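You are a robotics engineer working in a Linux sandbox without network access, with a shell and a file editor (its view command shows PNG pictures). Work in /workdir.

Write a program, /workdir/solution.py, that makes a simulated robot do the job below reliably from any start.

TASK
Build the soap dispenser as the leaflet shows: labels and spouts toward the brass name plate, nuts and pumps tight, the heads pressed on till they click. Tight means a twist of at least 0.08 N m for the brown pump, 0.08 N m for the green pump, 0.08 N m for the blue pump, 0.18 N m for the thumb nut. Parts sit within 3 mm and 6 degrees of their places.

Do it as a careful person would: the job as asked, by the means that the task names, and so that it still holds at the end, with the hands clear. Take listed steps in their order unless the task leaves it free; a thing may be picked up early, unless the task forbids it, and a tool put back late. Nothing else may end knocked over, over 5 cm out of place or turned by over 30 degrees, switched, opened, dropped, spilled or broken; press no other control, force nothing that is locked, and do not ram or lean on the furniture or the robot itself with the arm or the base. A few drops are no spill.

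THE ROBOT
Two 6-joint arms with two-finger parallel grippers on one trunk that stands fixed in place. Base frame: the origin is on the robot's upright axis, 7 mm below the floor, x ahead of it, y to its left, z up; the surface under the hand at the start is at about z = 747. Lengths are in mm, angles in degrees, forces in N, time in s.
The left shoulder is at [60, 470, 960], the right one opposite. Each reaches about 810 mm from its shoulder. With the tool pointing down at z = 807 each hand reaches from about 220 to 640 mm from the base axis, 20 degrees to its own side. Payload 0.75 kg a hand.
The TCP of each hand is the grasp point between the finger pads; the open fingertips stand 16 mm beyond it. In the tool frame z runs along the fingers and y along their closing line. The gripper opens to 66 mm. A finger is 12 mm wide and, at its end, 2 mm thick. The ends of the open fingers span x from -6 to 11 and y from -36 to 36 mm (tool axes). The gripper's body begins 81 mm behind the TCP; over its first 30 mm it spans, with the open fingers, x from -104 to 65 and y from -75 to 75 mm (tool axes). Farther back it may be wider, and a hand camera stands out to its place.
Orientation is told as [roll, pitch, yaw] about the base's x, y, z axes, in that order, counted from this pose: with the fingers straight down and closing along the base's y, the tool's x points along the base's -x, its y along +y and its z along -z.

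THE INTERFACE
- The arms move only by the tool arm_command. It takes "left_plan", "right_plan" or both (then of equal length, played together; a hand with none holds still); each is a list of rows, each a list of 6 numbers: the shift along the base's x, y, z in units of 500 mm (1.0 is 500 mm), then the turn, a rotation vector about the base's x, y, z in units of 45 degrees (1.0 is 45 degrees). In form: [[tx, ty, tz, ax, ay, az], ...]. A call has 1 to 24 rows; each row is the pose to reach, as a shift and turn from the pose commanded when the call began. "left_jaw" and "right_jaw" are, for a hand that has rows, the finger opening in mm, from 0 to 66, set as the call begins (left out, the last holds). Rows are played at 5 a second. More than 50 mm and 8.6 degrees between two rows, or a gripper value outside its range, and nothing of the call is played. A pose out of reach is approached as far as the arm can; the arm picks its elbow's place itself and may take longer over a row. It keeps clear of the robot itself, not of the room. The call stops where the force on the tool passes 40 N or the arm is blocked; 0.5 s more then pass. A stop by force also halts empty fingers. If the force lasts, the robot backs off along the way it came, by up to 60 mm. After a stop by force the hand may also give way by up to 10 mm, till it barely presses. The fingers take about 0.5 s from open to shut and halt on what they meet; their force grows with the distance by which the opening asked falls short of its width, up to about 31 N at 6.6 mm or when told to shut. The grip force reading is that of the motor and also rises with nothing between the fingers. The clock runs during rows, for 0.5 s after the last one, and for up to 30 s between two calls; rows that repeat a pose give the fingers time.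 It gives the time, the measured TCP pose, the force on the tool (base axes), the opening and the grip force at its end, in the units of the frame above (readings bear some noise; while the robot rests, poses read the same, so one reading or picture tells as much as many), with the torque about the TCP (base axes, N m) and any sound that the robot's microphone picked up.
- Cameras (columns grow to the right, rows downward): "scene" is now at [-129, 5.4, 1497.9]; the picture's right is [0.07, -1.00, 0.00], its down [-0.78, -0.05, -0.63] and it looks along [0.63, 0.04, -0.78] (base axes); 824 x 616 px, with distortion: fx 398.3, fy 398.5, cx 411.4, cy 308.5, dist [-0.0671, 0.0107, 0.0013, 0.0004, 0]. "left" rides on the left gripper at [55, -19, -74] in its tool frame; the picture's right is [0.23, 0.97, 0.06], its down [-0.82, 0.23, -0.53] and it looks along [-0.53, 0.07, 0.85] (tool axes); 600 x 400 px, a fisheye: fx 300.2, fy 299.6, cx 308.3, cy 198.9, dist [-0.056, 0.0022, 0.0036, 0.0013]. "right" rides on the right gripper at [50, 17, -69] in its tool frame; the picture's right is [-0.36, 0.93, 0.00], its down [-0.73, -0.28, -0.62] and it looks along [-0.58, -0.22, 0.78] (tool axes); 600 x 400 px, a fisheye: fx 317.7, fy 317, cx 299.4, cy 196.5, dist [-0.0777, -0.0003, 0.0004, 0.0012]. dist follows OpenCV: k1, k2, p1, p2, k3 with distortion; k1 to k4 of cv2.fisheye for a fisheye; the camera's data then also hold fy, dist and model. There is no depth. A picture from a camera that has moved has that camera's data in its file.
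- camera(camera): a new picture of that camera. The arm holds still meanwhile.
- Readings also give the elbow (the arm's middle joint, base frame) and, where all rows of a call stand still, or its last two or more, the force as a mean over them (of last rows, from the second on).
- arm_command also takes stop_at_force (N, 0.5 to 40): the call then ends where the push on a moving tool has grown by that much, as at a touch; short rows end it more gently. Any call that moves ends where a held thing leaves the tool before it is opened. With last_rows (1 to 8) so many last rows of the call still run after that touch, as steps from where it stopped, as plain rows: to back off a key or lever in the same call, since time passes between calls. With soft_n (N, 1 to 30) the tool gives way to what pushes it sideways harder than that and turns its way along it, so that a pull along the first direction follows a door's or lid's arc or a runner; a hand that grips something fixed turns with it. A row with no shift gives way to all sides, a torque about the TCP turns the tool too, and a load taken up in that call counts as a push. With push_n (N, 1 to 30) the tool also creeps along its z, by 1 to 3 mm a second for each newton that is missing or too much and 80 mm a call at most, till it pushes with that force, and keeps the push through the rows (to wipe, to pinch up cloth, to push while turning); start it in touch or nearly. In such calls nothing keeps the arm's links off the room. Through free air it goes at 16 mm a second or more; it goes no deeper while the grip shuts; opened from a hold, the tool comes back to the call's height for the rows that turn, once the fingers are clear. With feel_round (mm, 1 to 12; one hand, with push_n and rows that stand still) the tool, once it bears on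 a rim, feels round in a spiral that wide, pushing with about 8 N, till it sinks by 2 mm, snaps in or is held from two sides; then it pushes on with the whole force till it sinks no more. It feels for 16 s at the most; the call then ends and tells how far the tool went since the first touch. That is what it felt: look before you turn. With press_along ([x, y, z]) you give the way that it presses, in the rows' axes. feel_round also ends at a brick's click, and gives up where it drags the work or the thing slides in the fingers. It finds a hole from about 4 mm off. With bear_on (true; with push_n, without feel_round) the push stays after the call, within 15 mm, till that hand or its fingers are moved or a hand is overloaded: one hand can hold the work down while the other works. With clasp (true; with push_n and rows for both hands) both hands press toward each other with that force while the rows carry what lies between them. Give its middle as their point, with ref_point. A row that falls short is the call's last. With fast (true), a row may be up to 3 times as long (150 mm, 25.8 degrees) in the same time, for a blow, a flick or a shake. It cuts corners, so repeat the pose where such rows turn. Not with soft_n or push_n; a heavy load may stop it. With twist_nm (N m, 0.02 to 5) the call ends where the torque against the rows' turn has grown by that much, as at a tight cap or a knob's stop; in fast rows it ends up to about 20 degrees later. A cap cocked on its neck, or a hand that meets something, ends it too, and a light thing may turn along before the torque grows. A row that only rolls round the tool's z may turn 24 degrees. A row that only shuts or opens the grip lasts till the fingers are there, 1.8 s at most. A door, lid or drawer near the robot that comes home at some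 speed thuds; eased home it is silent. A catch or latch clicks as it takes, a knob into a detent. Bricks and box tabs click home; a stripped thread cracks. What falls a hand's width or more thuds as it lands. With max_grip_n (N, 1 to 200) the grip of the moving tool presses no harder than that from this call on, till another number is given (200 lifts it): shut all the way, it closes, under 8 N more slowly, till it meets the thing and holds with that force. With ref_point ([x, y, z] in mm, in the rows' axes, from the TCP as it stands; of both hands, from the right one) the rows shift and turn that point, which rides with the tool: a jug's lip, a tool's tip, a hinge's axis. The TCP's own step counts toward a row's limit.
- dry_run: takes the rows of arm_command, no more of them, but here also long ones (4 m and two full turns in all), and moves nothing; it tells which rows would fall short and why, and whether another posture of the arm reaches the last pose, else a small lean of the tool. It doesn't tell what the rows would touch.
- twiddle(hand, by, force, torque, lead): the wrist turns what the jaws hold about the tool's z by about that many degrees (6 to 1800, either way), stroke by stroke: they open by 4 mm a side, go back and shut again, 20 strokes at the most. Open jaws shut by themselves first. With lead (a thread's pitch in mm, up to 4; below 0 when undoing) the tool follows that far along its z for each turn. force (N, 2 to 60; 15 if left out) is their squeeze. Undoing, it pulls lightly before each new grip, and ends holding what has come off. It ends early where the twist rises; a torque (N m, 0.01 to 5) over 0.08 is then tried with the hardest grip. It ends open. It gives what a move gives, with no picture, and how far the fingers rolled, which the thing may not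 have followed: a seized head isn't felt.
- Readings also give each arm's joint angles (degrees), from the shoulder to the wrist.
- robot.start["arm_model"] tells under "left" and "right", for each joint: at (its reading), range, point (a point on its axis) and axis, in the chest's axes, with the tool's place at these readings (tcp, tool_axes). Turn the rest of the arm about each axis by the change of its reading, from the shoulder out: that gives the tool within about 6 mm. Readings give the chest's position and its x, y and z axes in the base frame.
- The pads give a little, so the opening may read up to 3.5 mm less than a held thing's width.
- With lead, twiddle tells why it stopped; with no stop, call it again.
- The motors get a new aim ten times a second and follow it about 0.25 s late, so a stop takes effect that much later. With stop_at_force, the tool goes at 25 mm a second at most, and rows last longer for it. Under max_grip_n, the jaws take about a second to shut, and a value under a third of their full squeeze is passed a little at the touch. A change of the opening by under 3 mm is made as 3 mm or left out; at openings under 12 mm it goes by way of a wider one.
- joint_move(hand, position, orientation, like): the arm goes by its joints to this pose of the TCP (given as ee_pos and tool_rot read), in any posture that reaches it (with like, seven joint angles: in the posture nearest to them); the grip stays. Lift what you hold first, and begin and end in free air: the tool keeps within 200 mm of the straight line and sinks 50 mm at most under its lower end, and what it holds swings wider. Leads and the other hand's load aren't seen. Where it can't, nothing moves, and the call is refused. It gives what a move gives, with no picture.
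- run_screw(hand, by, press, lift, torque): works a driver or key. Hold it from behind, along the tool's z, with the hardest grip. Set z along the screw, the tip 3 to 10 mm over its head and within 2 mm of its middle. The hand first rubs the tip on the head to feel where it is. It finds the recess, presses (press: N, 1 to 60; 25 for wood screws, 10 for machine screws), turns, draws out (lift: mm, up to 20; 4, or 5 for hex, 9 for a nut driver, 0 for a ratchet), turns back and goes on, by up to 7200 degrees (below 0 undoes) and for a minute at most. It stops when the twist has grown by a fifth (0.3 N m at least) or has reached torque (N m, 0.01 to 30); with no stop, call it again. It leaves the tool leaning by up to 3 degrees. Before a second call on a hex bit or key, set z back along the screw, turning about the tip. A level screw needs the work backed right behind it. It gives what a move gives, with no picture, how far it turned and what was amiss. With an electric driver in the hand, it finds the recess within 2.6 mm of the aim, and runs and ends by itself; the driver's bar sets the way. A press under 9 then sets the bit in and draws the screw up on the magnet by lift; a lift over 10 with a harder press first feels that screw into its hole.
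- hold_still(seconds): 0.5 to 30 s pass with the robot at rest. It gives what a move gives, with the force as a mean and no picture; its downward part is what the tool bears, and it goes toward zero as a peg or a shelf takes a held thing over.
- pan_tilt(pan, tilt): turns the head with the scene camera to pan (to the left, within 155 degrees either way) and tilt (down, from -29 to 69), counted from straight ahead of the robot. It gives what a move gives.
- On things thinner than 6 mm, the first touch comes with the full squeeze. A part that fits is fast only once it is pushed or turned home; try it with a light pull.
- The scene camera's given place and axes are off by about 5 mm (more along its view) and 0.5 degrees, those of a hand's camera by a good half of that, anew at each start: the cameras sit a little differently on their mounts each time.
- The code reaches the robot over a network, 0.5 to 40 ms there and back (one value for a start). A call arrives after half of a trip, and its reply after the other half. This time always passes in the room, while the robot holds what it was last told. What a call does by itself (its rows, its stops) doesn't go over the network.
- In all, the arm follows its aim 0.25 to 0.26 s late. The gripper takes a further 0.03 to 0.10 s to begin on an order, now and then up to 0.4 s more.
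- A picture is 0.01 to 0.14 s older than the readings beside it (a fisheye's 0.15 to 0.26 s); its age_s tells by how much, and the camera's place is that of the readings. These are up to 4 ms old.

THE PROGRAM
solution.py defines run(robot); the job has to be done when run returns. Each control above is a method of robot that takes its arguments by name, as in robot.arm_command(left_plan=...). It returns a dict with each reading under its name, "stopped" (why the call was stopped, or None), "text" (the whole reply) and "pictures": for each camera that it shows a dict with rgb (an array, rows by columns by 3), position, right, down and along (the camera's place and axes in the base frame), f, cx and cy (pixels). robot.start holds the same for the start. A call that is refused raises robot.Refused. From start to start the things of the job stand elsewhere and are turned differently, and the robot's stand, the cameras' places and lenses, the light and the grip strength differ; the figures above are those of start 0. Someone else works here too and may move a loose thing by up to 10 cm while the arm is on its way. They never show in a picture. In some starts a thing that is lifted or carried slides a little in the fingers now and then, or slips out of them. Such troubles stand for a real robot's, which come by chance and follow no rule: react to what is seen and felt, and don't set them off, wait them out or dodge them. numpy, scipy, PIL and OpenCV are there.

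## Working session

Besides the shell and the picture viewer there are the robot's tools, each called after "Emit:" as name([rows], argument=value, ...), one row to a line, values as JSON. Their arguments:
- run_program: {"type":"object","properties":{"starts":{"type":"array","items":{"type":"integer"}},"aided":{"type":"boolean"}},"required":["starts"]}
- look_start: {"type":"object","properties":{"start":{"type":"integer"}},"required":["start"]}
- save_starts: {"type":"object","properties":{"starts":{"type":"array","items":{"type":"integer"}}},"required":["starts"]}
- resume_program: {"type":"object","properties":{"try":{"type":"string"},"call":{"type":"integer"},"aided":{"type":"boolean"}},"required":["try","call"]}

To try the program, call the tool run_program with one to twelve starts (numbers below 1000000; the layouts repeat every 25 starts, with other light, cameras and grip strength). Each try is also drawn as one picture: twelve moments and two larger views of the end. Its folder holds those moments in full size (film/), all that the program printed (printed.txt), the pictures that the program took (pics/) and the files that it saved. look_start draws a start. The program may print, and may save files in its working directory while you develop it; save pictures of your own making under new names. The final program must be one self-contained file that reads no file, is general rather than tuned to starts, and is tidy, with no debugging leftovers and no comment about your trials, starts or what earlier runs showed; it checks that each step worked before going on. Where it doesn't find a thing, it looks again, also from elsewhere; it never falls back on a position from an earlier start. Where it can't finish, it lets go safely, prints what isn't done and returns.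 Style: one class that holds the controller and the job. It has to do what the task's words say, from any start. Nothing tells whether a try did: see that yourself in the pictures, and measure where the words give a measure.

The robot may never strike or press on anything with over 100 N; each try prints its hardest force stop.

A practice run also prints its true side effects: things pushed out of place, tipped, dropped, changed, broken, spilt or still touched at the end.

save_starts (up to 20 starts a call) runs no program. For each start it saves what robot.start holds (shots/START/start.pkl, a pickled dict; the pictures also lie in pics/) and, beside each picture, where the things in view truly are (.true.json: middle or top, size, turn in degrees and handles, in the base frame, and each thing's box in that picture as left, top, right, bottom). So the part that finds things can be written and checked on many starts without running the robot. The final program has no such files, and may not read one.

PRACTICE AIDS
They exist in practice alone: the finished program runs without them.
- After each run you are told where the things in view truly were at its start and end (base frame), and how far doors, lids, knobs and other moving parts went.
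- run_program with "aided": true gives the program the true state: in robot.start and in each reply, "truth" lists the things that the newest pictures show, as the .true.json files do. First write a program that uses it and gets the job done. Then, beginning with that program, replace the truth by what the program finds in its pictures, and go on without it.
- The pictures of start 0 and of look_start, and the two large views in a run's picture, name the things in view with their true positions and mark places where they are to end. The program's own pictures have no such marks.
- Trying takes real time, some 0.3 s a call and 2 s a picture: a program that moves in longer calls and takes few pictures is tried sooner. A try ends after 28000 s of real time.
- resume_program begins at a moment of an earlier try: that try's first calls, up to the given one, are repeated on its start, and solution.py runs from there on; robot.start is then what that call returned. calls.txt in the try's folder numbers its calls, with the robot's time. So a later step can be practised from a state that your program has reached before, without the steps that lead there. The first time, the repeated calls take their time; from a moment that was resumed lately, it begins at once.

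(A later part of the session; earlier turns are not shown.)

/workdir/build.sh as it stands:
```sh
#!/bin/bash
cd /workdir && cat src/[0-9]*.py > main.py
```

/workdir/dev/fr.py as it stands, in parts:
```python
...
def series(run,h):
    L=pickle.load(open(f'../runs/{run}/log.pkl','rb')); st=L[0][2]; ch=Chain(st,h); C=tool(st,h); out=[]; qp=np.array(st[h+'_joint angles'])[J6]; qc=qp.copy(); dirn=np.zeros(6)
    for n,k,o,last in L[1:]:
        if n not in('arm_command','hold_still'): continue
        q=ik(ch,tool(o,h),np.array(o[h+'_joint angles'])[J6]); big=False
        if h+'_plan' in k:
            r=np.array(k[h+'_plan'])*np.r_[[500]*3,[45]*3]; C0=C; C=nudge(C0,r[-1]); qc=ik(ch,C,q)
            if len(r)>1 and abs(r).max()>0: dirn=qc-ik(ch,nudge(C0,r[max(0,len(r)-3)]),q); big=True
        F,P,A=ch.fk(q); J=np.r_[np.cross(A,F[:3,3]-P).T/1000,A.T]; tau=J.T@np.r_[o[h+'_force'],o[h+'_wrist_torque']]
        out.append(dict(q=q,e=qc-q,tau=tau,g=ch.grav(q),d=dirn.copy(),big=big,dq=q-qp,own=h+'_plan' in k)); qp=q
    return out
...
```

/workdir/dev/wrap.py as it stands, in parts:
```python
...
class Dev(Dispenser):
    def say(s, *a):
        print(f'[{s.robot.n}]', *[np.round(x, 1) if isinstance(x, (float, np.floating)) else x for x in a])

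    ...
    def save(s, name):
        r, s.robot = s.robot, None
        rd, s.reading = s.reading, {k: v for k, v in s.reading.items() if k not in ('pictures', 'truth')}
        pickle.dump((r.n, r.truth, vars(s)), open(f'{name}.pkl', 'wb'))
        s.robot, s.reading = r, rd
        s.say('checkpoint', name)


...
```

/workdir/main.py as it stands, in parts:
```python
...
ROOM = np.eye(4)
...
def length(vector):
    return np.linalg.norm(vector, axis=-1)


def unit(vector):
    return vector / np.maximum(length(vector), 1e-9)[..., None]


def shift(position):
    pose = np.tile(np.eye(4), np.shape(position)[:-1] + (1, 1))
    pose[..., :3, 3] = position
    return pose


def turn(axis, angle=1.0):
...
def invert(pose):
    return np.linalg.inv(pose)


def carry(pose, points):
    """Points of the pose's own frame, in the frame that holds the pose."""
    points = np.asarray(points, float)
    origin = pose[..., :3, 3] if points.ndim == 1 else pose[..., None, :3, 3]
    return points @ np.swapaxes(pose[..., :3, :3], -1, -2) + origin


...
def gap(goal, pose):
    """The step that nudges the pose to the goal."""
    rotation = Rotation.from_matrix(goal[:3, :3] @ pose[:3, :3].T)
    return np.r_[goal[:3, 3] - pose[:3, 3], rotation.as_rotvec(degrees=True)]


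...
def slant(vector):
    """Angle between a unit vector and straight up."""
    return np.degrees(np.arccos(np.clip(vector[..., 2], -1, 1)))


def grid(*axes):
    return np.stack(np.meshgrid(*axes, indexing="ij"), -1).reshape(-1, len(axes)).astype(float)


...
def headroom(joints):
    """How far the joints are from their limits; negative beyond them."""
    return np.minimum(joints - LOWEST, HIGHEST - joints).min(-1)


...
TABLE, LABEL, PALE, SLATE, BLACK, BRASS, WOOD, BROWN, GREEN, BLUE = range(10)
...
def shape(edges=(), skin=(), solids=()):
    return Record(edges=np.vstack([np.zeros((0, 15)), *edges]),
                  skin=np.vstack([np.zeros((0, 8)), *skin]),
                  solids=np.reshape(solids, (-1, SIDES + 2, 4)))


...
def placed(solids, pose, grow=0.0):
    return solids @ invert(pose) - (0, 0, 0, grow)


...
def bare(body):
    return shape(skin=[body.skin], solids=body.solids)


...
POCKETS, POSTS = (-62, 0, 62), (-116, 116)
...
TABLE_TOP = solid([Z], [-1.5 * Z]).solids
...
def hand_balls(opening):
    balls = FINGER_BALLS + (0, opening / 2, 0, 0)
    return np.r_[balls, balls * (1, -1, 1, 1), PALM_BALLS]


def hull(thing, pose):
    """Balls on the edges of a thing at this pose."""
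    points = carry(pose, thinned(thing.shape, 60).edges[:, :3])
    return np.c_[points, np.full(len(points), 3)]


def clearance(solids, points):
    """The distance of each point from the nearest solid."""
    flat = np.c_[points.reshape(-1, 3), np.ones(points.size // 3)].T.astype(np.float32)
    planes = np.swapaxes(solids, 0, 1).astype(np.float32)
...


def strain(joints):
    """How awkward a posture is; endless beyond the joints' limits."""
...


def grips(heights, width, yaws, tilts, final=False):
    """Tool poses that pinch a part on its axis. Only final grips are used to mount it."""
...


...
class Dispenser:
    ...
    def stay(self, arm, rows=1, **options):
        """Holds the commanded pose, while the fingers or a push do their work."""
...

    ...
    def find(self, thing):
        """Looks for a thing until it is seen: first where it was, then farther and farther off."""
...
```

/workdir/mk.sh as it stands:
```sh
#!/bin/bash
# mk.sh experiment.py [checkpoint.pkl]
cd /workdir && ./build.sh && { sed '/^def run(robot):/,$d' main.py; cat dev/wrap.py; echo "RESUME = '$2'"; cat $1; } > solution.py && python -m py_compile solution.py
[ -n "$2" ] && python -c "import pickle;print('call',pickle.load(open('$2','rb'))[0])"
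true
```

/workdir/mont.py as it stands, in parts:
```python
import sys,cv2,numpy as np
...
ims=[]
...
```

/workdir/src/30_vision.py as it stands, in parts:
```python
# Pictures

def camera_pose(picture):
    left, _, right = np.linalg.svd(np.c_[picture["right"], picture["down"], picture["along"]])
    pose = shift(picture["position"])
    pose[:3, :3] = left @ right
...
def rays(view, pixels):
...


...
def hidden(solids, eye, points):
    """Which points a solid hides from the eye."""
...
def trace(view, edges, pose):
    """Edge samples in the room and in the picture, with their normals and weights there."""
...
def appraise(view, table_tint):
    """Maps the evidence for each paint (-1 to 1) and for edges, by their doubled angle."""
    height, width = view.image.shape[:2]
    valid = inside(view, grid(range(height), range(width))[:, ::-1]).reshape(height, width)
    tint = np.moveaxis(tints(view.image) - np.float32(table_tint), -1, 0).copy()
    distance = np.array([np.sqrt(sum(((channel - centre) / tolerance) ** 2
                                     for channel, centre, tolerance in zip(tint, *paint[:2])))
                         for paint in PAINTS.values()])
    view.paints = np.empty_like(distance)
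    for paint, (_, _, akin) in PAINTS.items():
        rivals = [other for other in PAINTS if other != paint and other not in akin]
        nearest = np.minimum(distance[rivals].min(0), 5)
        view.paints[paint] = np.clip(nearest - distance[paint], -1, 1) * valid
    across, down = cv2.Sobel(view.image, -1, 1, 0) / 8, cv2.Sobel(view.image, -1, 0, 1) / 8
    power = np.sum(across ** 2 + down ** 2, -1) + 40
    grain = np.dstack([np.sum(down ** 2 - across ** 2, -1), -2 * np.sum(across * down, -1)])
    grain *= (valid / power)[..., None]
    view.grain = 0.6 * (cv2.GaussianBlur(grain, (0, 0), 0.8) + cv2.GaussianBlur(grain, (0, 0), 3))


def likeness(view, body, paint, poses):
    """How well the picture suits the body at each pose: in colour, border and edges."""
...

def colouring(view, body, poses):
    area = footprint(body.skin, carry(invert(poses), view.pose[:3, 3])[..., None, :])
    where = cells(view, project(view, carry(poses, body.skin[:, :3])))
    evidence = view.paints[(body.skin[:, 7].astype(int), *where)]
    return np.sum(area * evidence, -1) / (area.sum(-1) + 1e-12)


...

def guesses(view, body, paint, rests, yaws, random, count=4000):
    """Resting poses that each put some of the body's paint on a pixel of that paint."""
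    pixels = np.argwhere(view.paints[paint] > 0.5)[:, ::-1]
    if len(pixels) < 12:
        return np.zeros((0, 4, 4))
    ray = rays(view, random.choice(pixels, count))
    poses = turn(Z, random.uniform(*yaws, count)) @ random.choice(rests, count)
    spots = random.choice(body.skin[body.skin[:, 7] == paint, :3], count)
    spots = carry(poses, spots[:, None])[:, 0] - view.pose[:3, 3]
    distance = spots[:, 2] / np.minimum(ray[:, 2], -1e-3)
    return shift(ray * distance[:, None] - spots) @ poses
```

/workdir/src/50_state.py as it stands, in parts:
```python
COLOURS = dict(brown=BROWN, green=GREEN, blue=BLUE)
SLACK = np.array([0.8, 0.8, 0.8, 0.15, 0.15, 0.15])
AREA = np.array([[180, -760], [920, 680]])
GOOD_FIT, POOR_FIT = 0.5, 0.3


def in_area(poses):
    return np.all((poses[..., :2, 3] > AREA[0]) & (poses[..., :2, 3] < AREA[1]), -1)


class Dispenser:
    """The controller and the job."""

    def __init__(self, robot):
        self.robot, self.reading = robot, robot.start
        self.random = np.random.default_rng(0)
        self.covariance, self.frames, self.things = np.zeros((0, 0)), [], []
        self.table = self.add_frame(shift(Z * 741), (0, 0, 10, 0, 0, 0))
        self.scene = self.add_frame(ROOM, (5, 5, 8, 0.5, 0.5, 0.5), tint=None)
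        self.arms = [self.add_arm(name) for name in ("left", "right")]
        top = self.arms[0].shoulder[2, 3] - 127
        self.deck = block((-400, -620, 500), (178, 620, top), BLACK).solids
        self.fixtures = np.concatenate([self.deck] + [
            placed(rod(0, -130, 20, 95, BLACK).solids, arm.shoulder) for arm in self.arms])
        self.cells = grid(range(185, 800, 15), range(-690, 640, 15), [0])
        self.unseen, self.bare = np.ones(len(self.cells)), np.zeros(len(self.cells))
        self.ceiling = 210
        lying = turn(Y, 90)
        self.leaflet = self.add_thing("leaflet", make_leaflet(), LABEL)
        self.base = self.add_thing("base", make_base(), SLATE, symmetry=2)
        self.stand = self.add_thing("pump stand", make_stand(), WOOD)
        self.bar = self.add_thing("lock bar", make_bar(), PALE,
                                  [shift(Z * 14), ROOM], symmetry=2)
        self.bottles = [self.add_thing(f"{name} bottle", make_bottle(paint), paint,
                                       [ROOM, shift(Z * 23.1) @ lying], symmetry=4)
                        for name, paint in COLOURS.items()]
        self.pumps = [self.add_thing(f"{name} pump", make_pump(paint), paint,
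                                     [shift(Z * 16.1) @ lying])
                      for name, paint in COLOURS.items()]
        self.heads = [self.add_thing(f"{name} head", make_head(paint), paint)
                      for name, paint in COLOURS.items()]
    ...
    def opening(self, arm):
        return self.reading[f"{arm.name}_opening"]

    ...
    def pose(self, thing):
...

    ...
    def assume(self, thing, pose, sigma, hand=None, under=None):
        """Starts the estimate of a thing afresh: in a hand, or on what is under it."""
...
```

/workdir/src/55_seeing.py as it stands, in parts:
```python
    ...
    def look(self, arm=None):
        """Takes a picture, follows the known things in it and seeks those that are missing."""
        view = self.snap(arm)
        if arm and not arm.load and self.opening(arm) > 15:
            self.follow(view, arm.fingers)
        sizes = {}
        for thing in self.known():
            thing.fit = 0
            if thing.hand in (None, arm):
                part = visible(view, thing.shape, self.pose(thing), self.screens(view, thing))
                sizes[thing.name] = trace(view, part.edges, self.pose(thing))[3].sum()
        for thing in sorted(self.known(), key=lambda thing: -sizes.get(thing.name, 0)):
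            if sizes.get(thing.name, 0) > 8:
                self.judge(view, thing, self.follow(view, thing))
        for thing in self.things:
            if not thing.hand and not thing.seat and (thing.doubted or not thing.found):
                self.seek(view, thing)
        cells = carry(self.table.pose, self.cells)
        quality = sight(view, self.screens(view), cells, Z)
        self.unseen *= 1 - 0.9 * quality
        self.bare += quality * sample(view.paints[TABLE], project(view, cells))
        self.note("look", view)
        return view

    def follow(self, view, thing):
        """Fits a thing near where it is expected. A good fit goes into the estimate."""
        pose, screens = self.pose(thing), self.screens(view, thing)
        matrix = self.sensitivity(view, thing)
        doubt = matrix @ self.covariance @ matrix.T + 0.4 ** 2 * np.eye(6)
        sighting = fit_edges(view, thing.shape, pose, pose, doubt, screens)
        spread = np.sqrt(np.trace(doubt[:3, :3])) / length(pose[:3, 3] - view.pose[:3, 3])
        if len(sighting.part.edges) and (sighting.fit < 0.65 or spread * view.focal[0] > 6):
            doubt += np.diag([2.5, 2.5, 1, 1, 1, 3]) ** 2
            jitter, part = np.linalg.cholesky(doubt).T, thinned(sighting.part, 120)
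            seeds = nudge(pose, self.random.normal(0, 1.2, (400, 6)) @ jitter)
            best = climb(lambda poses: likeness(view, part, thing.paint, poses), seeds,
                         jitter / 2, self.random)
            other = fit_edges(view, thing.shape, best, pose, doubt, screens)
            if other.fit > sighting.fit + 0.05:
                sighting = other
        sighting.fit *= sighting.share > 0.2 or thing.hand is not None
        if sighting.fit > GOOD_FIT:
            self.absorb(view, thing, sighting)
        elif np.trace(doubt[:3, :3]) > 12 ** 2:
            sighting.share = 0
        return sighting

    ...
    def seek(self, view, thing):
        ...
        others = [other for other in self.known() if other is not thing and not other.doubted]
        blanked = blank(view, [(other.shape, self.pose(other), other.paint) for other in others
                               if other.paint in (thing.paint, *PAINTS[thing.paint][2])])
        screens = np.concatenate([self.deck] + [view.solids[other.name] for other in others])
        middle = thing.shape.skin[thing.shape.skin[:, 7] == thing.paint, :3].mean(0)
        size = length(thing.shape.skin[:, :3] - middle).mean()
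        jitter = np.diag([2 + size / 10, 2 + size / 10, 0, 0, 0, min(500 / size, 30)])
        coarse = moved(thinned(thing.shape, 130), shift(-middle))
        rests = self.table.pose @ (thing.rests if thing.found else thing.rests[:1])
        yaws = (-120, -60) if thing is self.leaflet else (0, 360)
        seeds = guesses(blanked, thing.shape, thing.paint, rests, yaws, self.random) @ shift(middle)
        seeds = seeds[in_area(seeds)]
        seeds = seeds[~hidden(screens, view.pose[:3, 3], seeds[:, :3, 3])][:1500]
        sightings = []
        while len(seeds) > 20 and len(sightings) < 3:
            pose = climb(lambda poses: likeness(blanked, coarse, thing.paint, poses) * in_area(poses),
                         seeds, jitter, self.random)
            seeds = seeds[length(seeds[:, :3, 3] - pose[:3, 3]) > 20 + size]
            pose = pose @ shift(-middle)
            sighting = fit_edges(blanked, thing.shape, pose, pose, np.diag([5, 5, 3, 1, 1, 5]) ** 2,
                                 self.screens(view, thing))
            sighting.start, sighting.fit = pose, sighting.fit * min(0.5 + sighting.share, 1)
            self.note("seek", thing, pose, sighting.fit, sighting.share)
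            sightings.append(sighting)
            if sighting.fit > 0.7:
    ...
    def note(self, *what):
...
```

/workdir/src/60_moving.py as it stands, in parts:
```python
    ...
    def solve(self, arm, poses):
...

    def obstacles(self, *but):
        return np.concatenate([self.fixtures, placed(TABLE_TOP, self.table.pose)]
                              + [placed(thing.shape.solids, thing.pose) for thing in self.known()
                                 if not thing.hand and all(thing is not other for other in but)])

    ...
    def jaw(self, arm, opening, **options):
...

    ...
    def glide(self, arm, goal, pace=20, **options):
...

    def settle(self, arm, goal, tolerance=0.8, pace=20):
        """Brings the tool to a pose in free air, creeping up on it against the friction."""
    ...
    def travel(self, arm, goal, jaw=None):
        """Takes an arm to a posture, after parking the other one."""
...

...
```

Emit:
run_program(starts=[0], aided=true)

```text
start 0: the program ran to its end; ended at 100 s after 44 calls; force stops 0; side effects: none; picture: runs/012_start0/film.png
truly, at the start (base frame, mm): dispenser base middle [348.0, 108.0, 808.0], turned -5.0 degrees; brown bottle middle [417.0, 459.0, 808.0], turned 147.0 degrees; green bottle middle [421.0, 290.0, 808.0], turned -147.0 degrees; blue bottle middle [572.0, 447.0, 808.0], turned -36.0 degrees; lock bar middle [282.0, 335.0, 764.0], turned 100.0 degrees; brown pump middle [465.0, -198.0, 763.0], turned -68.0 degrees; brown pump head middle [305.0, -47.0, 757.0], turned -154.0 degrees; green pump middle [419.0, -451.0, 763.0], turned -59.0 degrees; green pump head middle [502.0, -112.0, 757.0], turned 89.0 degrees; blue pump middle [446.0, 5.0, 763.0], turned -32.0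 degrees; blue pump head middle [374.0, -153.0, 757.0], turned -75.0 degrees; thumb nut middle [256.0, -210.0, 755.0], turned -4.0 degrees; thumb nut middle [597.0, -96.0, 755.0], turned -38.0 degrees; pump stand middle [560.0, -246.0, 802.0], turned -70.0 degrees; bar rest middle [284.0, 331.0, 754.0], turned -79.0 degrees; leaflet middle [654.0, 155.0, 879.0], turned -82.0 degrees
truly, at the end (base frame, mm): dispenser base middle [348.0, 108.0, 808.0], turned -5.0 degrees; brown bottle middle [417.0, 459.0, 808.0], turned 147.0 degrees; green bottle middle [421.0, 290.0, 808.0], turned -147.0 degrees; blue bottle middle [572.0, 447.0, 808.0], turned -36.0 degrees; lock bar middle [282.0, 335.0, 764.0], turned 100.0 degrees; brown pump middle [465.0, -198.0, 763.0], turned -68.0 degrees; brown pump head middle [305.0, -47.0, 757.0], turned -154.0 degrees; green pump middle [419.0, -451.0, 763.0], turned -59.0 degrees; green pump head middle [502.0, -112.0, 757.0], turned 89.0 degrees; blue pump middle [446.0, 5.0, 763.0], turned -32.0 degrees; blue pump head middle [374.0, -153.0, 757.0], turned -75.0 degrees; thumb nut middle [256.0, -210.0, 755.0], turned -4.0 degrees; thumb nut middle [597.0, -96.0, 755.0], turned -38.0 degrees; bar rest middle [284.0, 331.0, 754.0], turned -79.0 degrees; pump stand middle [560.0, -246.0, 802.0], turned -70.0 degrees; leaflet middle [654.0, 155.0, 879.0], turned -82.0 degrees
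[4]   seek leaflet [566. 151. 741.] 0.9 1.0
[4]   seek pump stand [ 553. -247.  740.] 0.6 0.8
[4]   seek lock bar [276. 330. 754.] 0.9 1.0
[4]   seek brown bottle [413. 454. 741.] 0.7 0.9
[4]   seek green bottle [417. 284. 741.] 0.8 0.9
[4]   seek blue bottle [565. 442. 741.] 0.7 0.9
[4]   seek brown pump [ 452. -173.  757.] 0.6 0.9
[4]   seek green pump [ 403. -432.  757.] 0.7 0.8
[4]   seek blue pump [418.  16. 757.] 0.7 0.9
[4]   seek brown head [309. -62. 741.] 0.8 1.0
[4]   seek green head [ 490. -116.  741.] 0.7 1.0
[4]   seek blue head [ 385. -156.  741.] 0.5 1.0
[4]   seek first nut [ 255. -216.  741.] 0.9 1.0
[4]   seek second nut [ 596. -100.  741.] 0.8 1.0
[4] scene lf:87 st:63 bar:89 rB:72 gB:76 bB:72 rP:63 gP:70 bP:66 rH:75 gH:74 1N:88 2N:80
[7] left lf:92 bar:92 rB:74 gB:71 bB:77
[9] left lf:87 st:39 bar:94 rB:76 gB:67 bB:80 gH:?2 2N:75
[12]   seek base [349. 106. 744.] 0.8 0.8
[12]   seek blue head [ 386. -153.  744.] 0.8 1.0
[12] left lf:90 base:81 st:73 gB:48 rP:73 bP:70 rH:77 gH:?0 bH:75
[14] left base:81 bar:81 rB:78 bB:84 bP:73 gH:82 2N:87
[16] left lf:89 base:76 st:68 gB:49 rP:72 gP:63 bP:71 rH:77 gH:81 bH:76
[18] left lf:89 base:77 st:69 bar:93 rP:73 gP:64 bP:67 rH:?28 gH:79 bH:64 1N:90 2N:89
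[23] right lf:86 base:68 st:58 gB:79 bB:71 rP:75 bP:68 rH:77 bH:76
[25] right lf:90 base:78 bar:81 rB:71 gB:80 rP:69 bP:73 rH:78 gH:71 bH:?11 1N:88 2N:84
[27] right base:50 bar:88 rP:74 bP:73 rH:81 gH:68 bH:71 1N:81
[30] right base:76 st:64 rP:71 gP:61 bP:60 rH:74 gH:72 bH:73 1N:83 2N:87
[33] right lf:89 st:68 rP:72 gP:64 rH:77 gH:72 bH:67 1N:82 2N:82
[35] right lf:89 base:66 st:75 rP:70 gP:56 bP:68 rH:78 gH:66 bH:?12 1N:87 2N:83
[35] errors [] median [ 4.22 -1.2  -2.75] rB:[-3.15  0.99 -0.01 89.61] gP:[ 1.49 -2.66  0.01  0.  ]
[37] right base:43 rP:68 gP:66 bP:72 rH:69 gH:60 bH:68 1N:88
[37] base True [992.14 -48.03]
[41] left lf:90 base:82 bar:89 rB:78 bB:78
[44] left base:69 bar:73 rB:85 gB:75 bB:72
[44] brown bottle True [ 1281.17 -1092.12  -857.99   -90.7 ]
[44] green bottle True [ 671.48 -381.15 -427.39 -454.83]
[44] blue bottle True [  783.21     0.    -639.2  -1839.48]
[44] errors [] median [ 4.16 -0.75 -3.34] bar:[-2.85  0.45 -0.07  0.1 ] rB:[-3.45  1.34  0.07  0.24] gP:[ 1.61 -2.82 -0.    0.  ]
[44] [array([-0.17, -0.19, -0.07,  1.48, -0.72,  1.99]), array([ 0.99,  0.2 , -0.01, -3.16, -2.98, -2.67])]
[44] checkpoint survey
calls 44 real 84 sim 100.4
```

```bash
cd /workdir; python mont.py v/a.png 2 0.85 runs/012_start0/o/{0009,0012,0018,0025}.jpg
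```

```text
(no output)
```

View /workdir/v/a.png

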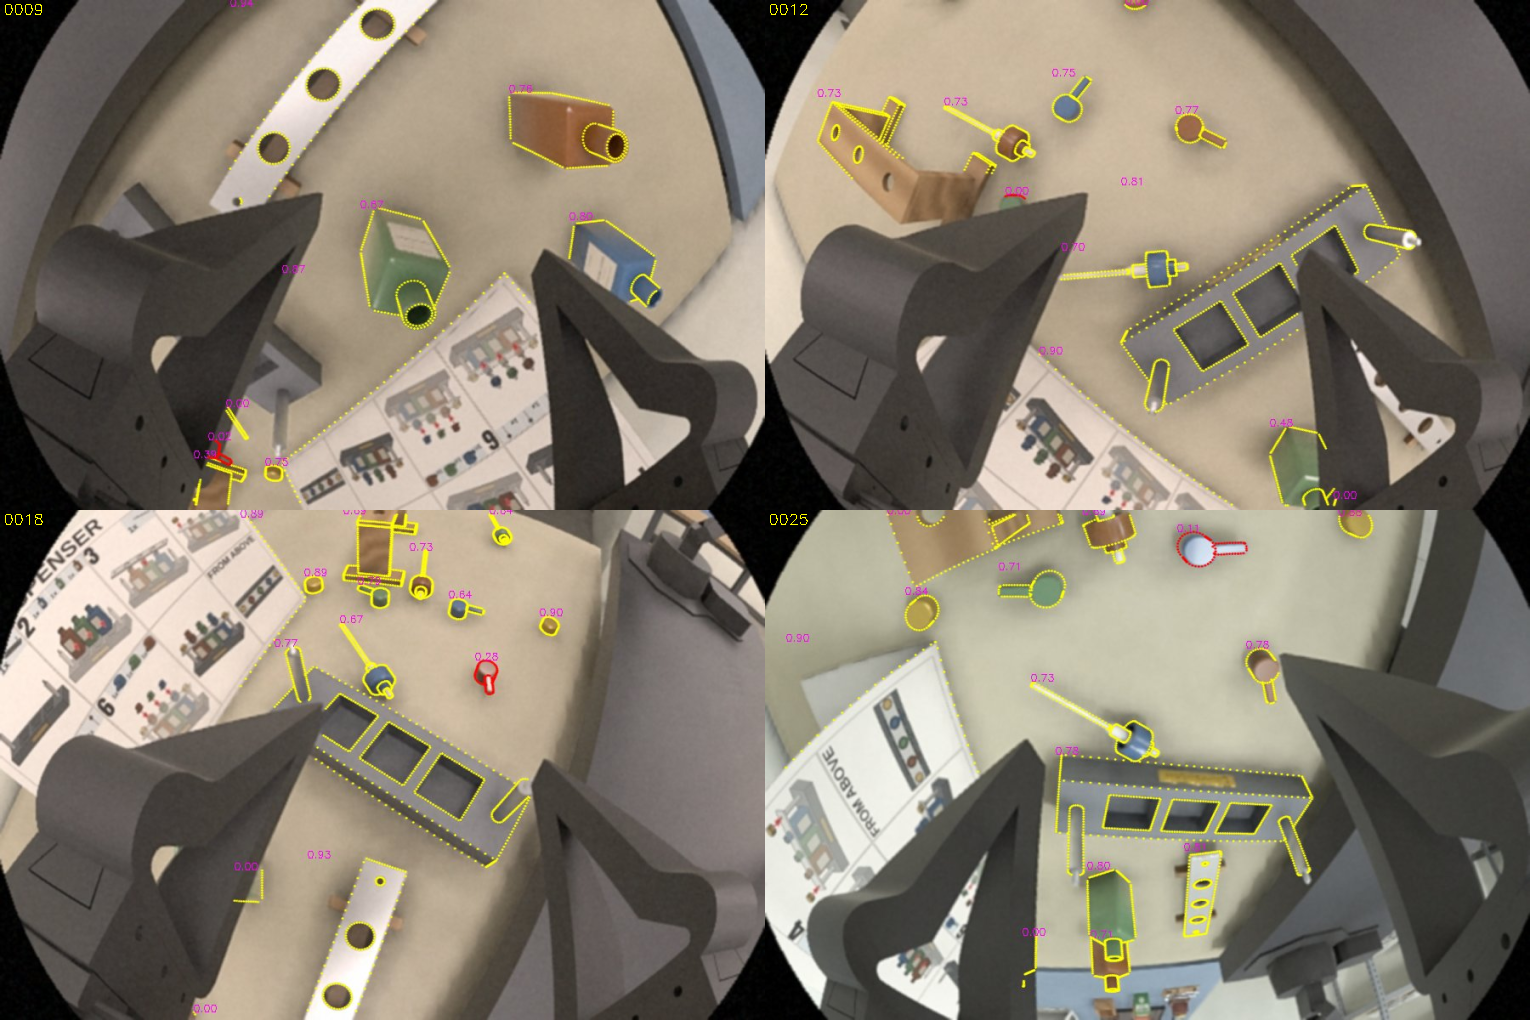

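```bash
cd /workdir; python - <<'E'
p='/workdir/src/30_vision.py'; s=open(p).read()
s=s.replace('''    across, down = cv2.Sobel(view.image, -1, 1''','''    glare = valid & (tint[2] > -0.35) & (distance[TABLE] > 2.5)
    view.paints[SLATE:] = np.maximum(view.paints[SLATE:], np.where(glare, 0.15, -1))
    across, down = cv2.Sobel(view.image, -1, 1''')
s=s.replace('''def colouring(view, body, poses):
''','''def colouring(view, body, poses, paint=None):
    """The mean evidence for the skin's own paints, or for another one."""
''')
s=s.replace("view.paints[(body.skin[:, 7].astype(int), *where)]","view.paints[(paint or body.skin[:, 7].astype(int), *where)]")
a=s.index("def guesses(")
s=s[:a]+'''def in_area(points):
    return np.all((points[..., :2] > AREA[0]) & (points[..., :2] < AREA[1]), -1)


def guesses(view, thing, rests, yaws, screens, random):
    """Resting poses that each put some of the thing's paint on a pixel of that paint."""
    mask = view.paints[thing.paint] > 0.5
    if mask.sum() < 12:
        return np.zeros((0, 4, 4))
    _, blobs, stats, _ = cv2.connectedComponentsWithStats(mask.astype(np.uint8))
    odds = np.maximum(stats[blobs[mask], cv2.CC_STAT_AREA], 100) ** -0.3
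    ray = rays(view, random.choice(np.argwhere(mask)[:, ::-1], 12000, p=odds / odds.sum()))
    poses = turn(Z, random.uniform(*yaws, len(ray))) @ random.choice(rests, len(ray))
    spots = random.choice(thing.shape.skin[thing.shape.skin[:, 7] == thing.paint, :3], len(ray))
    spots, eye = carry(poses, spots[:, None])[:, 0], view.pose[:3, 3]
    hits = eye + ray * ((spots - eye)[:, 2] / np.minimum(ray[:, 2], -1e-3))[:, None]
    fine = np.flatnonzero(in_area(hits))[:3000]
    fine = fine[~hidden(screens, eye, hits[fine])][:1500]
    return shift(hits[fine] - spots[fine]) @ poses[fine]
'''
s=s.replace("# Pictures\n","# Pictures\n\nAREA = np.array([[180, -760], [950, 680]])\n\n")
open(p,'w').write(s)
p='/workdir/src/50_state.py'; s=open(p).read()
a=s.index("AREA ="); b=s.index("GOOD_FIT"); s=s[:a]+s[b:]
a=s.index("def in_area"); b=s.index("class Dispenser"); s=s[:a]+s[b:]
s=s.replace("COLOURS =","\n\nCOLOURS =",1)
open(p,'w').write(s)
p='/workdir/src/55_seeing.py'; s=open(p).read()
a=s.index("        seeds = guesses("); b=s.index("        sightings = []")
s=s[:a]+"        seeds = guesses(blanked, thing, rests, yaws, screens, self.random) @ shift(middle)\n"+s[b:]
s=s.replace('''likeness(blanked, coarse, thing.paint, poses) * in_area(poses),
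                         seeds,''','''likeness(blanked, coarse, thing.paint, poses)
                         * in_area(poses[..., :3, 3]), seeds,''')
s=s.replace('''        elif np.trace(doubt[:3, :3]) > 12 ** 2:
''','''        elif np.trace(doubt[:3, :3]) > 12 ** 2 or colouring(view, sighting.part, pose, BLACK) > -0.5:
''')
open(p,'w').write(s)
p='/workdir/src/60_moving.py'; s=open(p).read()
s=s.replace('''    def obstacles(self, *but):
        return np.concatenate([self.fixtures, placed(TABLE_TOP, self.table.pose)]''','''    def obstacles(self, *but):
        """The solids of the room and of the things in it. The table's top comes first."""
        return np.concatenate([placed(TABLE_TOP, self.table.pose), self.fixtures]''')
open(p,'w').write(s)
E
cat > src/70_handling.py <<'E'

    # Picking up and putting down

    def footing(self, points):
        """The evidence that there is bare table under these points."""
        corner, size = self.cells[0, :2], self.cells[-1, :2] - self.cells[0, :2]
        row, column = np.moveaxis(np.clip(points[..., :2] - corner, 0, size) / CELL + 0.5, -1, 0)
        return self.bare.reshape(-1, int(size[1] / CELL) + 1)[row.astype(int), column.astype(int)]

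    def effort(self, arm, tools):
        tilt = slant(-tools[..., :3, 2])
        return strain(self.solve(arm, tools)) + np.where(tilt > 76, np.inf, (tilt / 50) ** 2)

    def way(self, arm, thing, pose, grip, rise=0):
        """The shifts that lead out from a grip on a thing at this pose, and their risk.

        With a rise, the thing is in the dispenser and the way leads that far straight up.
        """
        tool, balls, others = pose @ grip.pose, hand_balls(grip.jaw), self.obstacles(thing)
        solids = np.r_[others[1:], placed(thing.shape.solids, pose)]
        start = self.solve(arm, tool[None])
        if min(self.room(arm, start, balls, part)[0] for part in (others[:1], solids)) < 0:
            return None
        flat = [unit(axis * (1, 1, 0)) for axis in (-tool[:3, 2], pose[:3, 2], -pose[:3, 2])]
        steps, ways = np.array([0, 0.12, 0.3, 0.5, 0.75, 1]), []
        for rank, out in enumerate([rise * Z] if rise else [70 * Z, -80 * tool[:3, 2]]
                                   + [size * axis for size in (70, 150) for axis in flat]):
            shifts = np.outer(steps, out) + np.outer(steps > 0, 12 * Z) * (rank > 1)
            path = self.solve(arm, shift(shifts) @ tool)
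            if headroom(path).min() < 0:
                continue
            room = self.room(arm, path, balls, solids)
            if not rise:
                load = self.room(arm, path, hull(thing, invert(grip.pose)), others[1:])
                room = np.minimum(room, load + 6 * (steps < 0.2))
            if room.min() > 0 and room[-1] > 4:
                ways.append(Record(shifts=shifts, risk=rank / 5 + 3 * np.exp(-room / 3).max()))
                if room.min() > 4:
                    break
        return min(ways, key=lambda way: way.risk, default=None)

    def plan(self, thing, goals, grips, costs=0, rise=0):
        """The easiest move of a thing to one of the goals: an arm, a grip and both ways."""
        poses = np.array([grip.pose for grip in grips])
        moves, ways_in = [], {}
        for arm in self.arms:
            taking = (self.effort(arm, self.pose(thing) @ poses) + [grip.cost for grip in grips]
                      + self.random.uniform(0, 0.2, len(grips)) + 0.2 * arm.parked)
            if thing.hand:
                taking = np.full(len(grips), 0 if thing.hand is arm else np.inf)
            usable = np.flatnonzero(np.isfinite(taking))
            totals = (taking[usable] + self.effort(arm, goals[:, None] @ poses[usable])
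                      + np.reshape(costs, (-1, 1)))
            trials = 0
            for goal, column in zip(*np.unravel_index(np.argsort(totals, None), totals.shape)):
                total, grip, key = totals[goal, column], grips[usable[column]], (arm.name, column)
                if trials > 60 or total + 0.3 >= min([move.cost for move in moves] + [np.inf]):
                    break
                if key not in ways_in:
                    ways_in[key] = (Record(risk=0) if thing.hand
                                    else self.way(arm, thing, thing.pose, grip))
                if ways_in[key]:
                    trials += 1
                    way_out = self.way(arm, thing, goals[goal], grip, rise)
                    if way_out:
                        trials += 5
                        moves.append(Record(
                            arm=arm, grip=grip, goal=goals[goal], way_in=ways_in[key],
                            way_out=way_out, cost=total + ways_in[key].risk + way_out.risk))
        return min(moves, key=lambda move: move.cost, default=None)

    def free_spots(self, thing, keep_off=()):
        """Resting poses on bare table, and how crowded each one is."""
        cells = self.cells[(self.bare > 0.3) & (self.cells[:, 0] < 600)
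                           & (abs(self.cells[:, 1]) < 560)]
        spots = (self.table.pose @ shift(self.random.choice(cells, 1500))
                 @ turn(Z, self.random.uniform(0, 360, 1500)) @ thing.rests[0])
        points = carry(spots, hull(thing, ROOM)[::2, :3])
        room = clearance(np.concatenate([self.obstacles(thing)[1:], *keep_off]), points).min(-1)
        fine = (room > 22) & (self.footing(points).min(-1) > 0) & (points[..., 0].min(-1) > 225)
        return spots[fine], 3 * np.exp(-room[fine] / 30)

    def plan_relay(self, thing, goals):
        """A move to a spot on the table from which the thing is easier to mount."""
        spots, costs = self.free_spots(thing)
        poses = np.array([grip.pose for grip in thing.grips if grip.final])
        onward = np.min([self.effort(arm, spots[:, None] @ poses)
                         + self.effort(arm, goals[:, None] @ poses).min(0)
                         for arm in self.arms], (0, 2))
        costs += np.minimum(onward, 15 + length(spots[:, :2, 3] - (280, 0)) / 20)
        costs += length(spots[:, :3, 3] - self.pose(thing)[:3, 3]) / 500
        costs += self.random.uniform(0, 0.5, len(costs))
        return self.plan(thing, spots, thing.grips, costs)

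    def confirm(self, arm, thing, planned):
        """Looks whether a thing still is where a move was planned for."""
        self.look(arm)
        change = gap(thing.pose, planned)
        if thing.doubted or length(change[:3]) > 15 or length(change[3:]) > 15:
            raise RuntimeError(f"the {thing.name} isn't where it was")

    def pick(self, thing, move):
        arm, grip, shifts, planned = move.arm, move.grip, move.way_in.shifts, thing.pose
        self.travel(arm, self.solve(arm, shift(shifts[-1]) @ planned @ grip.pose), grip.jaw)
        self.confirm(arm, thing, planned)
        self.settle(arm, shift(shifts[2]) @ thing.pose @ grip.pose, 2)
        self.confirm(arm, thing, planned)
        self.settle(arm, thing.pose @ grip.pose, 1.2, 8)
        held = invert(self.tool(arm)) @ thing.pose
        self.jaw(arm, 0)
        self.note("gripped", thing, self.opening(arm), gap(held, invert(grip.pose)))
        if abs(self.opening(arm) + 1 - grip.width) > 5:
            self.jaw(arm, grip.jaw)
            self.glide(arm, shift(shifts[-1]) @ self.tool(arm))
            thing.doubted = True
            raise RuntimeError(f"the grip missed the {thing.name}")
        held[1, 3] = invert(grip.pose)[1, 3]
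        self.assume(thing, held, (1.5, 1.5, 1.5, 3, 4, 3), hand=arm)
        arm.load, arm.grip, start = thing, grip, self.tool(arm)
        for offset in shifts[[1, -1]]:
            if self.glide(arm, shift(offset) @ start, 12):
                raise RuntimeError(f"lifting the {thing.name} failed: {self.reading['stopped']}")

    def holding(self, arm, pose):
        """The tool pose that brings the arm's load to this pose."""
        return pose @ invert(arm.load.pose)

    def release(self, arm, pose, sigma, under):
        thing, arm.load = arm.load, None
        self.jaw(arm, arm.grip.jaw)
        self.assume(thing, pose, sigma, under=under)

    def put_down(self, thing, move):
        arm, shifts = move.arm, move.way_out.shifts
        self.travel(arm, self.solve(arm, self.holding(arm, shift(shifts[-1]) @ move.goal)))
        self.look(arm)
        self.settle(arm, self.holding(arm, shift(shifts[1]) @ move.goal), 2)
        self.glide(arm, self.holding(arm, shift(-2 * Z) @ move.goal), 4)
        start = self.tool(arm)
        self.release(arm, move.goal, (3, 3, 0.3, 0.2, 0.2, 5), self.table)
        self.glide(arm, shift(shifts[-1]) @ start)
        self.look(arm)
E
python - <<'E'
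p='/workdir/src/50_state.py'; s=open(p).read()
s=s.replace("grid(range(185, 800, 15), range(-690, 640, 15), [0])","grid(range(185, 800, CELL), range(-690, 640, CELL), [0])")
s=s.replace("GOOD_FIT, POOR_FIT","CELL = 15\nGOOD_FIT, POOR_FIT",1)
s=s.replace("[shift(Z * 14), ROOM], symmetry=2)","[ROOM, shift(Z * 14)], symmetry=2)")
open(p,'w').write(s)
p='/workdir/src/55_seeing.py'; s=open(p).read()
s=s.replace('''        rests = self.table.pose @ (thing.rests if thing.found else thing.rests[:1])
''','''        rests = self.table.pose @ (thing.rests if thing.found else thing.rests[[-(thing is self.bar)]])
''')
open(p,'w').write(s)
E
cat > ex/e1.py <<'E'
def bring(d,t,goals,rise):
    for k in range(4):
        d.find(t)
        m=d.plan(t,goals,[g for g in t.grips if g.final],rise=rise)
        if m:
            d.say('direct',t.name,m.arm.name,m.cost,d.solve(m.arm,t.pose@m.grip.pose),d.solve(m.arm,m.goal@m.grip.pose)); d.pick(t,m); return m
        m=d.plan_relay(t,goals); d.say('relay',t.name,m.arm.name,m.cost,m.goal[:3,3],d.solve(m.arm,t.pose@m.grip.pose))
        d.pick(t,m); d.put_down(t,m)
def tr(d,name):
    return [(t['centre'],t['yaw'],t['tilt']) for t in d.robot.seen if t['name']==name]
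def state(d,a,txt=''):
    r=d.reading; d.say(txt,'tool',d.tool(a)[:3,3],'F',r[a.name+'_force'],'T',r[a.name+'_wrist_torque'],'open',r[a.name+'_opening'])
def experiment(d):
    for t,x in zip(d.bottles,POCKETS):
        seat=shift((x,0,8))
        m=bring(d,t,(d.base.pose@seat)[None],135); a=m.arm
        d.travel(a,d.solve(a,d.holding(a,shift(m.way_out.shifts[-1])@d.base.pose@seat))); d.look(a)
        d.say('held',gap(t.pose,invert(m.grip.pose)))
        for h in (45,34):
            d.settle(a,d.holding(a,shift(Z*h)@d.base.pose@seat)); d.look(a); d.say('miss',gap(d.pose(t),d.base.pose@seat))
        d.settle(a,d.holding(a,shift(Z*32)@d.base.pose@seat))
        for h in (20,5,-8):
            d.glide(a,d.holding(a,shift(Z*h)@d.base.pose@seat),4); state(d,a); d.say('miss',gap(d.pose(t),d.base.pose@seat))
        d.look(a); d.say(gap(d.pose(t),d.base.pose@seat),tr(d,t.name),tr(d,'dispenser base'))
        d.release(a,d.pose(t),(2,2,2,1,1,2),d.base); t.seat=seat
        d.settle(a,shift(Z*70)@d.tool(a),3); d.look(a); d.say(gap(d.pose(t),d.base.pose@seat),tr(d,t.name),tr(d,'dispenser base'))
    d.save('bottles')
E
sed -i 's/thing.hand and not thing.seat and/thing.hand and thing.seat is None and/' src/55_seeing.py
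./mk.sh ex/e1.py /workdir/runs/012_start0/survey.pkl
```

```text
call 44
```

Emit:
resume_program(try="012_start0", call=44, aided=true)

```text
start 0: the program ran to its end; ended at 287 s after 143 calls; force stops 0; side effects: none; picture: runs/013_start0/film.png
truly, at the start (base frame, mm): dispenser base middle [348.0, 108.0, 808.0], turned -5.0 degrees; brown bottle middle [417.0, 459.0, 808.0], turned 147.0 degrees; green bottle middle [421.0, 290.0, 808.0], turned -147.0 degrees; blue bottle middle [572.0, 447.0, 808.0], turned -36.0 degrees; lock bar middle [282.0, 335.0, 764.0], turned 100.0 degrees; brown pump middle [465.0, -198.0, 763.0], turned -68.0 degrees; brown pump head middle [305.0, -47.0, 757.0], turned -154.0 degrees; green pump middle [419.0, -451.0, 763.0], turned -59.0 degrees; green pump head middle [502.0, -112.0, 757.0], turned 89.0 degrees; blue pump middle [446.0, 5.0, 763.0], turned -32.0 degrees; blue pump head middle [374.0, -153.0, 757.0], turned -75.0 degrees; thumb nut middle [256.0, -210.0, 755.0], turned -4.0 degrees; thumb nut middle [597.0, -96.0, 755.0], turned -38.0 degrees; pump stand middle [560.0, -246.0, 802.0], turned -70.0 degrees; bar rest middle [284.0, 331.0, 754.0], turned -79.0 degrees; leaflet middle [654.0, 155.0, 879.0], turned -82.0 degrees
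truly, at the end (base frame, mm): dispenser base middle [348.0, 108.0, 808.0], turned -5.0 degrees; brown bottle middle [286.0, 113.0, 820.0], turned -5.0 degrees; green bottle middle [349.0, 107.0, 820.0], turned -4.0 degrees; blue bottle middle [418.0, 201.0, 782.0], turned -6.0 degrees; lock bar middle [282.0, 335.0, 764.0], turned 100.0 degrees; brown pump middle [465.0, -198.0, 763.0], turned -68.0 degrees; brown pump head middle [305.0, -47.0, 757.0], turned -154.0 degrees; green pump middle [419.0, -451.0, 763.0], turned -59.0 degrees; green pump head middle [502.0, -112.0, 757.0], turned 89.0 degrees; blue pump middle [446.0, 5.0, 763.0], turned -32.0 degrees; blue pump head middle [374.0, -153.0, 757.0], turned -75.0 degrees; thumb nut middle [256.0, -210.0, 755.0], turned -4.0 degrees; thumb nut middle [597.0, -96.0, 755.0], turned -38.0 degrees; leaflet middle [654.0, 155.0, 879.0], turned -82.0 degrees; bar rest middle [284.0, 331.0, 754.0], turned -79.0 degrees; pump stand middle [560.0, -246.0, 802.0], turned -70.0 degrees
tle 46.9 [ 0.62  0.54 -0.95 -0.05 -0.05 -0.12]
[109] left base:82 bar:87 gB:51 bP:64 rH:81 bH:81 1N:87
[109] held [ 0.84 -0.77 -1.31  0.24 -0.23  0.51]
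[116] left base:83 bar:81 gB:56 bP:54 rH:81 bH:55
[116] miss [-1.13  0.19 44.53  0.23  0.06  0.28]
[121] left base:82 gB:57 bP:60 rH:81 bH:38
[121] miss [ 0.49  0.04 33.53  0.09  0.   -0.29]
[125]  tool [351.37 107.46 859.64] F [0.2, 1.2, 2.2] T [0.15, 0.14, -0.03] open 46.9
[125] miss [ 0.98  0.67 21.05 -0.04 -0.08  0.36]
[126]  tool [351.03 107.85 846.36] F [0.8, -1.5, 2.5] T [0.23, 0.11, -0.03] open 46.9
[126] miss [ 0.76  1.03  7.76 -0.06 -0.16  0.41]
[127]  tool [352.07 106.33 842.48] F [-1.9, 3.4, 21.5] T [0.55, 0.2, 0.07] open 46.9
[127] miss [ 2.38 -1.13  3.9  -0.49 -0.54  0.59]
[128]   jump brown bottle [34.03  0.17 -1.    0.8  -0.56  1.95  0.49]
[128] left base:76 rB:65 gB:58 bP:50 rH:90
[128] [ 2.06 -0.76  4.08 -0.34 -0.34  0.61] [([349.0, 108.0, 820.0], -4.0, 0)] [([348.0, 108.0, 808.0], -5.0, 0)]
[133] left base:77 bar:83 rB:72 gB:64 bP:58 rH:81 bH:76
[133] [ 2.35  1.31  5.5   0.71 -0.25  0.78] [([349.0, 108.0, 820.0], -4.0, 0)] [([348.0, 108.0, 808.0], -5.0, 0)]
[133] direct blue bottle left 1.0 [  -1.84   51.28   61.8    -1.79   67.41 -148.68] [-45.61  49.17  63.75  -1.53  67.64 136.77]
[138] left base:84 bar:67 bB:74
[144] left bB:67
[151] gripped blue bottle 46.9 [ 2.44 -1.61 -2.54  0.41  0.48 -0.06]
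[158] left base:70 bB:56 rP:66 bP:68 rH:78 gH:73 bH:81
[158] held [ 3.08 -1.05 -2.48  0.45  0.34  0.77]
[165] left base:71 rB:79 bB:57 rP:63 bP:60 gH:87 bH:75
[165] miss [ 1.4  -0.65 46.34 -0.19 -0.07  0.16]
[172] left base:73 rB:81 gB:74 bB:59 bP:61 bH:69
[172] miss [ 1.33 -1.42 34.92 -0.11  0.07  0.15]
[179]  tool [411.65 100.85 865.53] F [-1.7, 0.4, 3.4] T [-0.02, 0.05, 0.01] open 46.9
[179] miss [ 1.79 -1.87 28.45 -0.75 -0.7  -0.  ]
[180]  tool [415.71 100.26 864.57] F [-2.0, 2.4, 22.8] T [0.35, 0.27, 0.06] open 46.9
[180] miss [ 7.   -3.67 27.56 -1.57 -1.48  0.17]
[181]  tool [420.55  99.83 864.27] F [-3.9, 5.6, 27.4] T [0.14, 0.08, 0.18] open 46.9
[181] miss [13.92 -5.72 27.46 -2.7  -2.86  0.9 ]
[182] left base:74 rB:79 gB:70 bB:37 rP:55 bP:64 gH:87 bH:70
[182] [13.52 -5.77 27.53 -2.72 -2.92  0.8 ] [([417.0, 100.0, 844.0], -3.0, 5)] [([348.0, 108.0, 808.0], -5.0, 0)]
[187] left base:67 rB:79 gB:73 rP:60 bP:66 gH:67 bH:70
[187] [13.53 -5.77 27.53 -2.72 -2.92  0.8 ] [([418.0, 201.0, 782.0], -6.0, 115)] [([348.0, 108.0, 808.0], -5.0, 0)]
[187] checkpoint bottles
calls 187 real 174 sim 287.2
```

```bash
cd /workdir; cat > ex/common.py <<'E'
def bring(d,t,goals,rise):
    for k in range(4):
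        d.find(t)
        m=d.plan(t,goals,[g for g in t.grips if g.final],rise=rise)
        if m:
            d.say('direct',t.name,m.arm.name,m.cost,d.solve(m.arm,t.pose@m.grip.pose),d.solve(m.arm,m.goal@m.grip.pose)); d.pick(t,m); return m
        m=d.plan_relay(t,goals); d.say('relay',t.name,m.arm.name,m.cost,m.goal[:3,3],d.solve(m.arm,t.pose@m.grip.pose))
        d.pick(t,m); d.put_down(t,m)
def tr(d,name):
    return [(t['centre'],t['yaw'],t['tilt']) for t in d.robot.seen if t['name']==name]
def state(d,a,txt=''):
    r=d.reading; d.say(txt,'t',r['t'],'F',r[a.name+'_force'],'T',r[a.name+'_wrist_torque'],'open',r[a.name+'_opening'])
def extra(d):
    d.say([l for l in d.reading['text'].split('\n') if not l.startswith(('left','right','chest','head','t:'))])
E
cat > ex/e2.py <<'E'
def experiment(d):
    t=d.bottles[2]; seat=shift((62,0,12))
    m=bring(d,t,(d.base.pose@seat)[None],135); a=m.arm
    d.travel(a,d.solve(a,d.holding(a,shift(m.way_out.shifts[-1])@d.base.pose@seat))); d.look(a)
    d.settle(a,d.holding(a,shift(Z*35)@d.base.pose@seat)); d.look(a); d.save('hover')
    for off in ((0,0),(2.5,0),(0,2.5),(-2.5,-2.5),(3,-3)):
        d.settle(a,d.holding(a,shift((*off,27))@d.base.pose@seat)); d.say('before',gap(d.pose(t),d.base.pose@seat))
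        d.stay(a,2,push_n=8,feel_round=5,press_along=[0,0,-1]); extra(d); state(d,a); d.say('after',gap(d.pose(t),d.base.pose@seat))
        d.stay(a,2); state(d,a); d.say('rest',gap(d.pose(t),d.base.pose@seat))
        a.lag*=0
        d.glide(a,shift(Z*35)@d.tool(a),6); d.settle(a,d.holding(a,shift(Z*35)@d.base.pose@seat),2); d.look(a)
E
sed -i 's#cat \$1;#cat ex/common.py $1;#' mk.sh; ./mk.sh ex/e2.py /workdir/runs/012_start0/survey.pkl
```

```text
call 44
```

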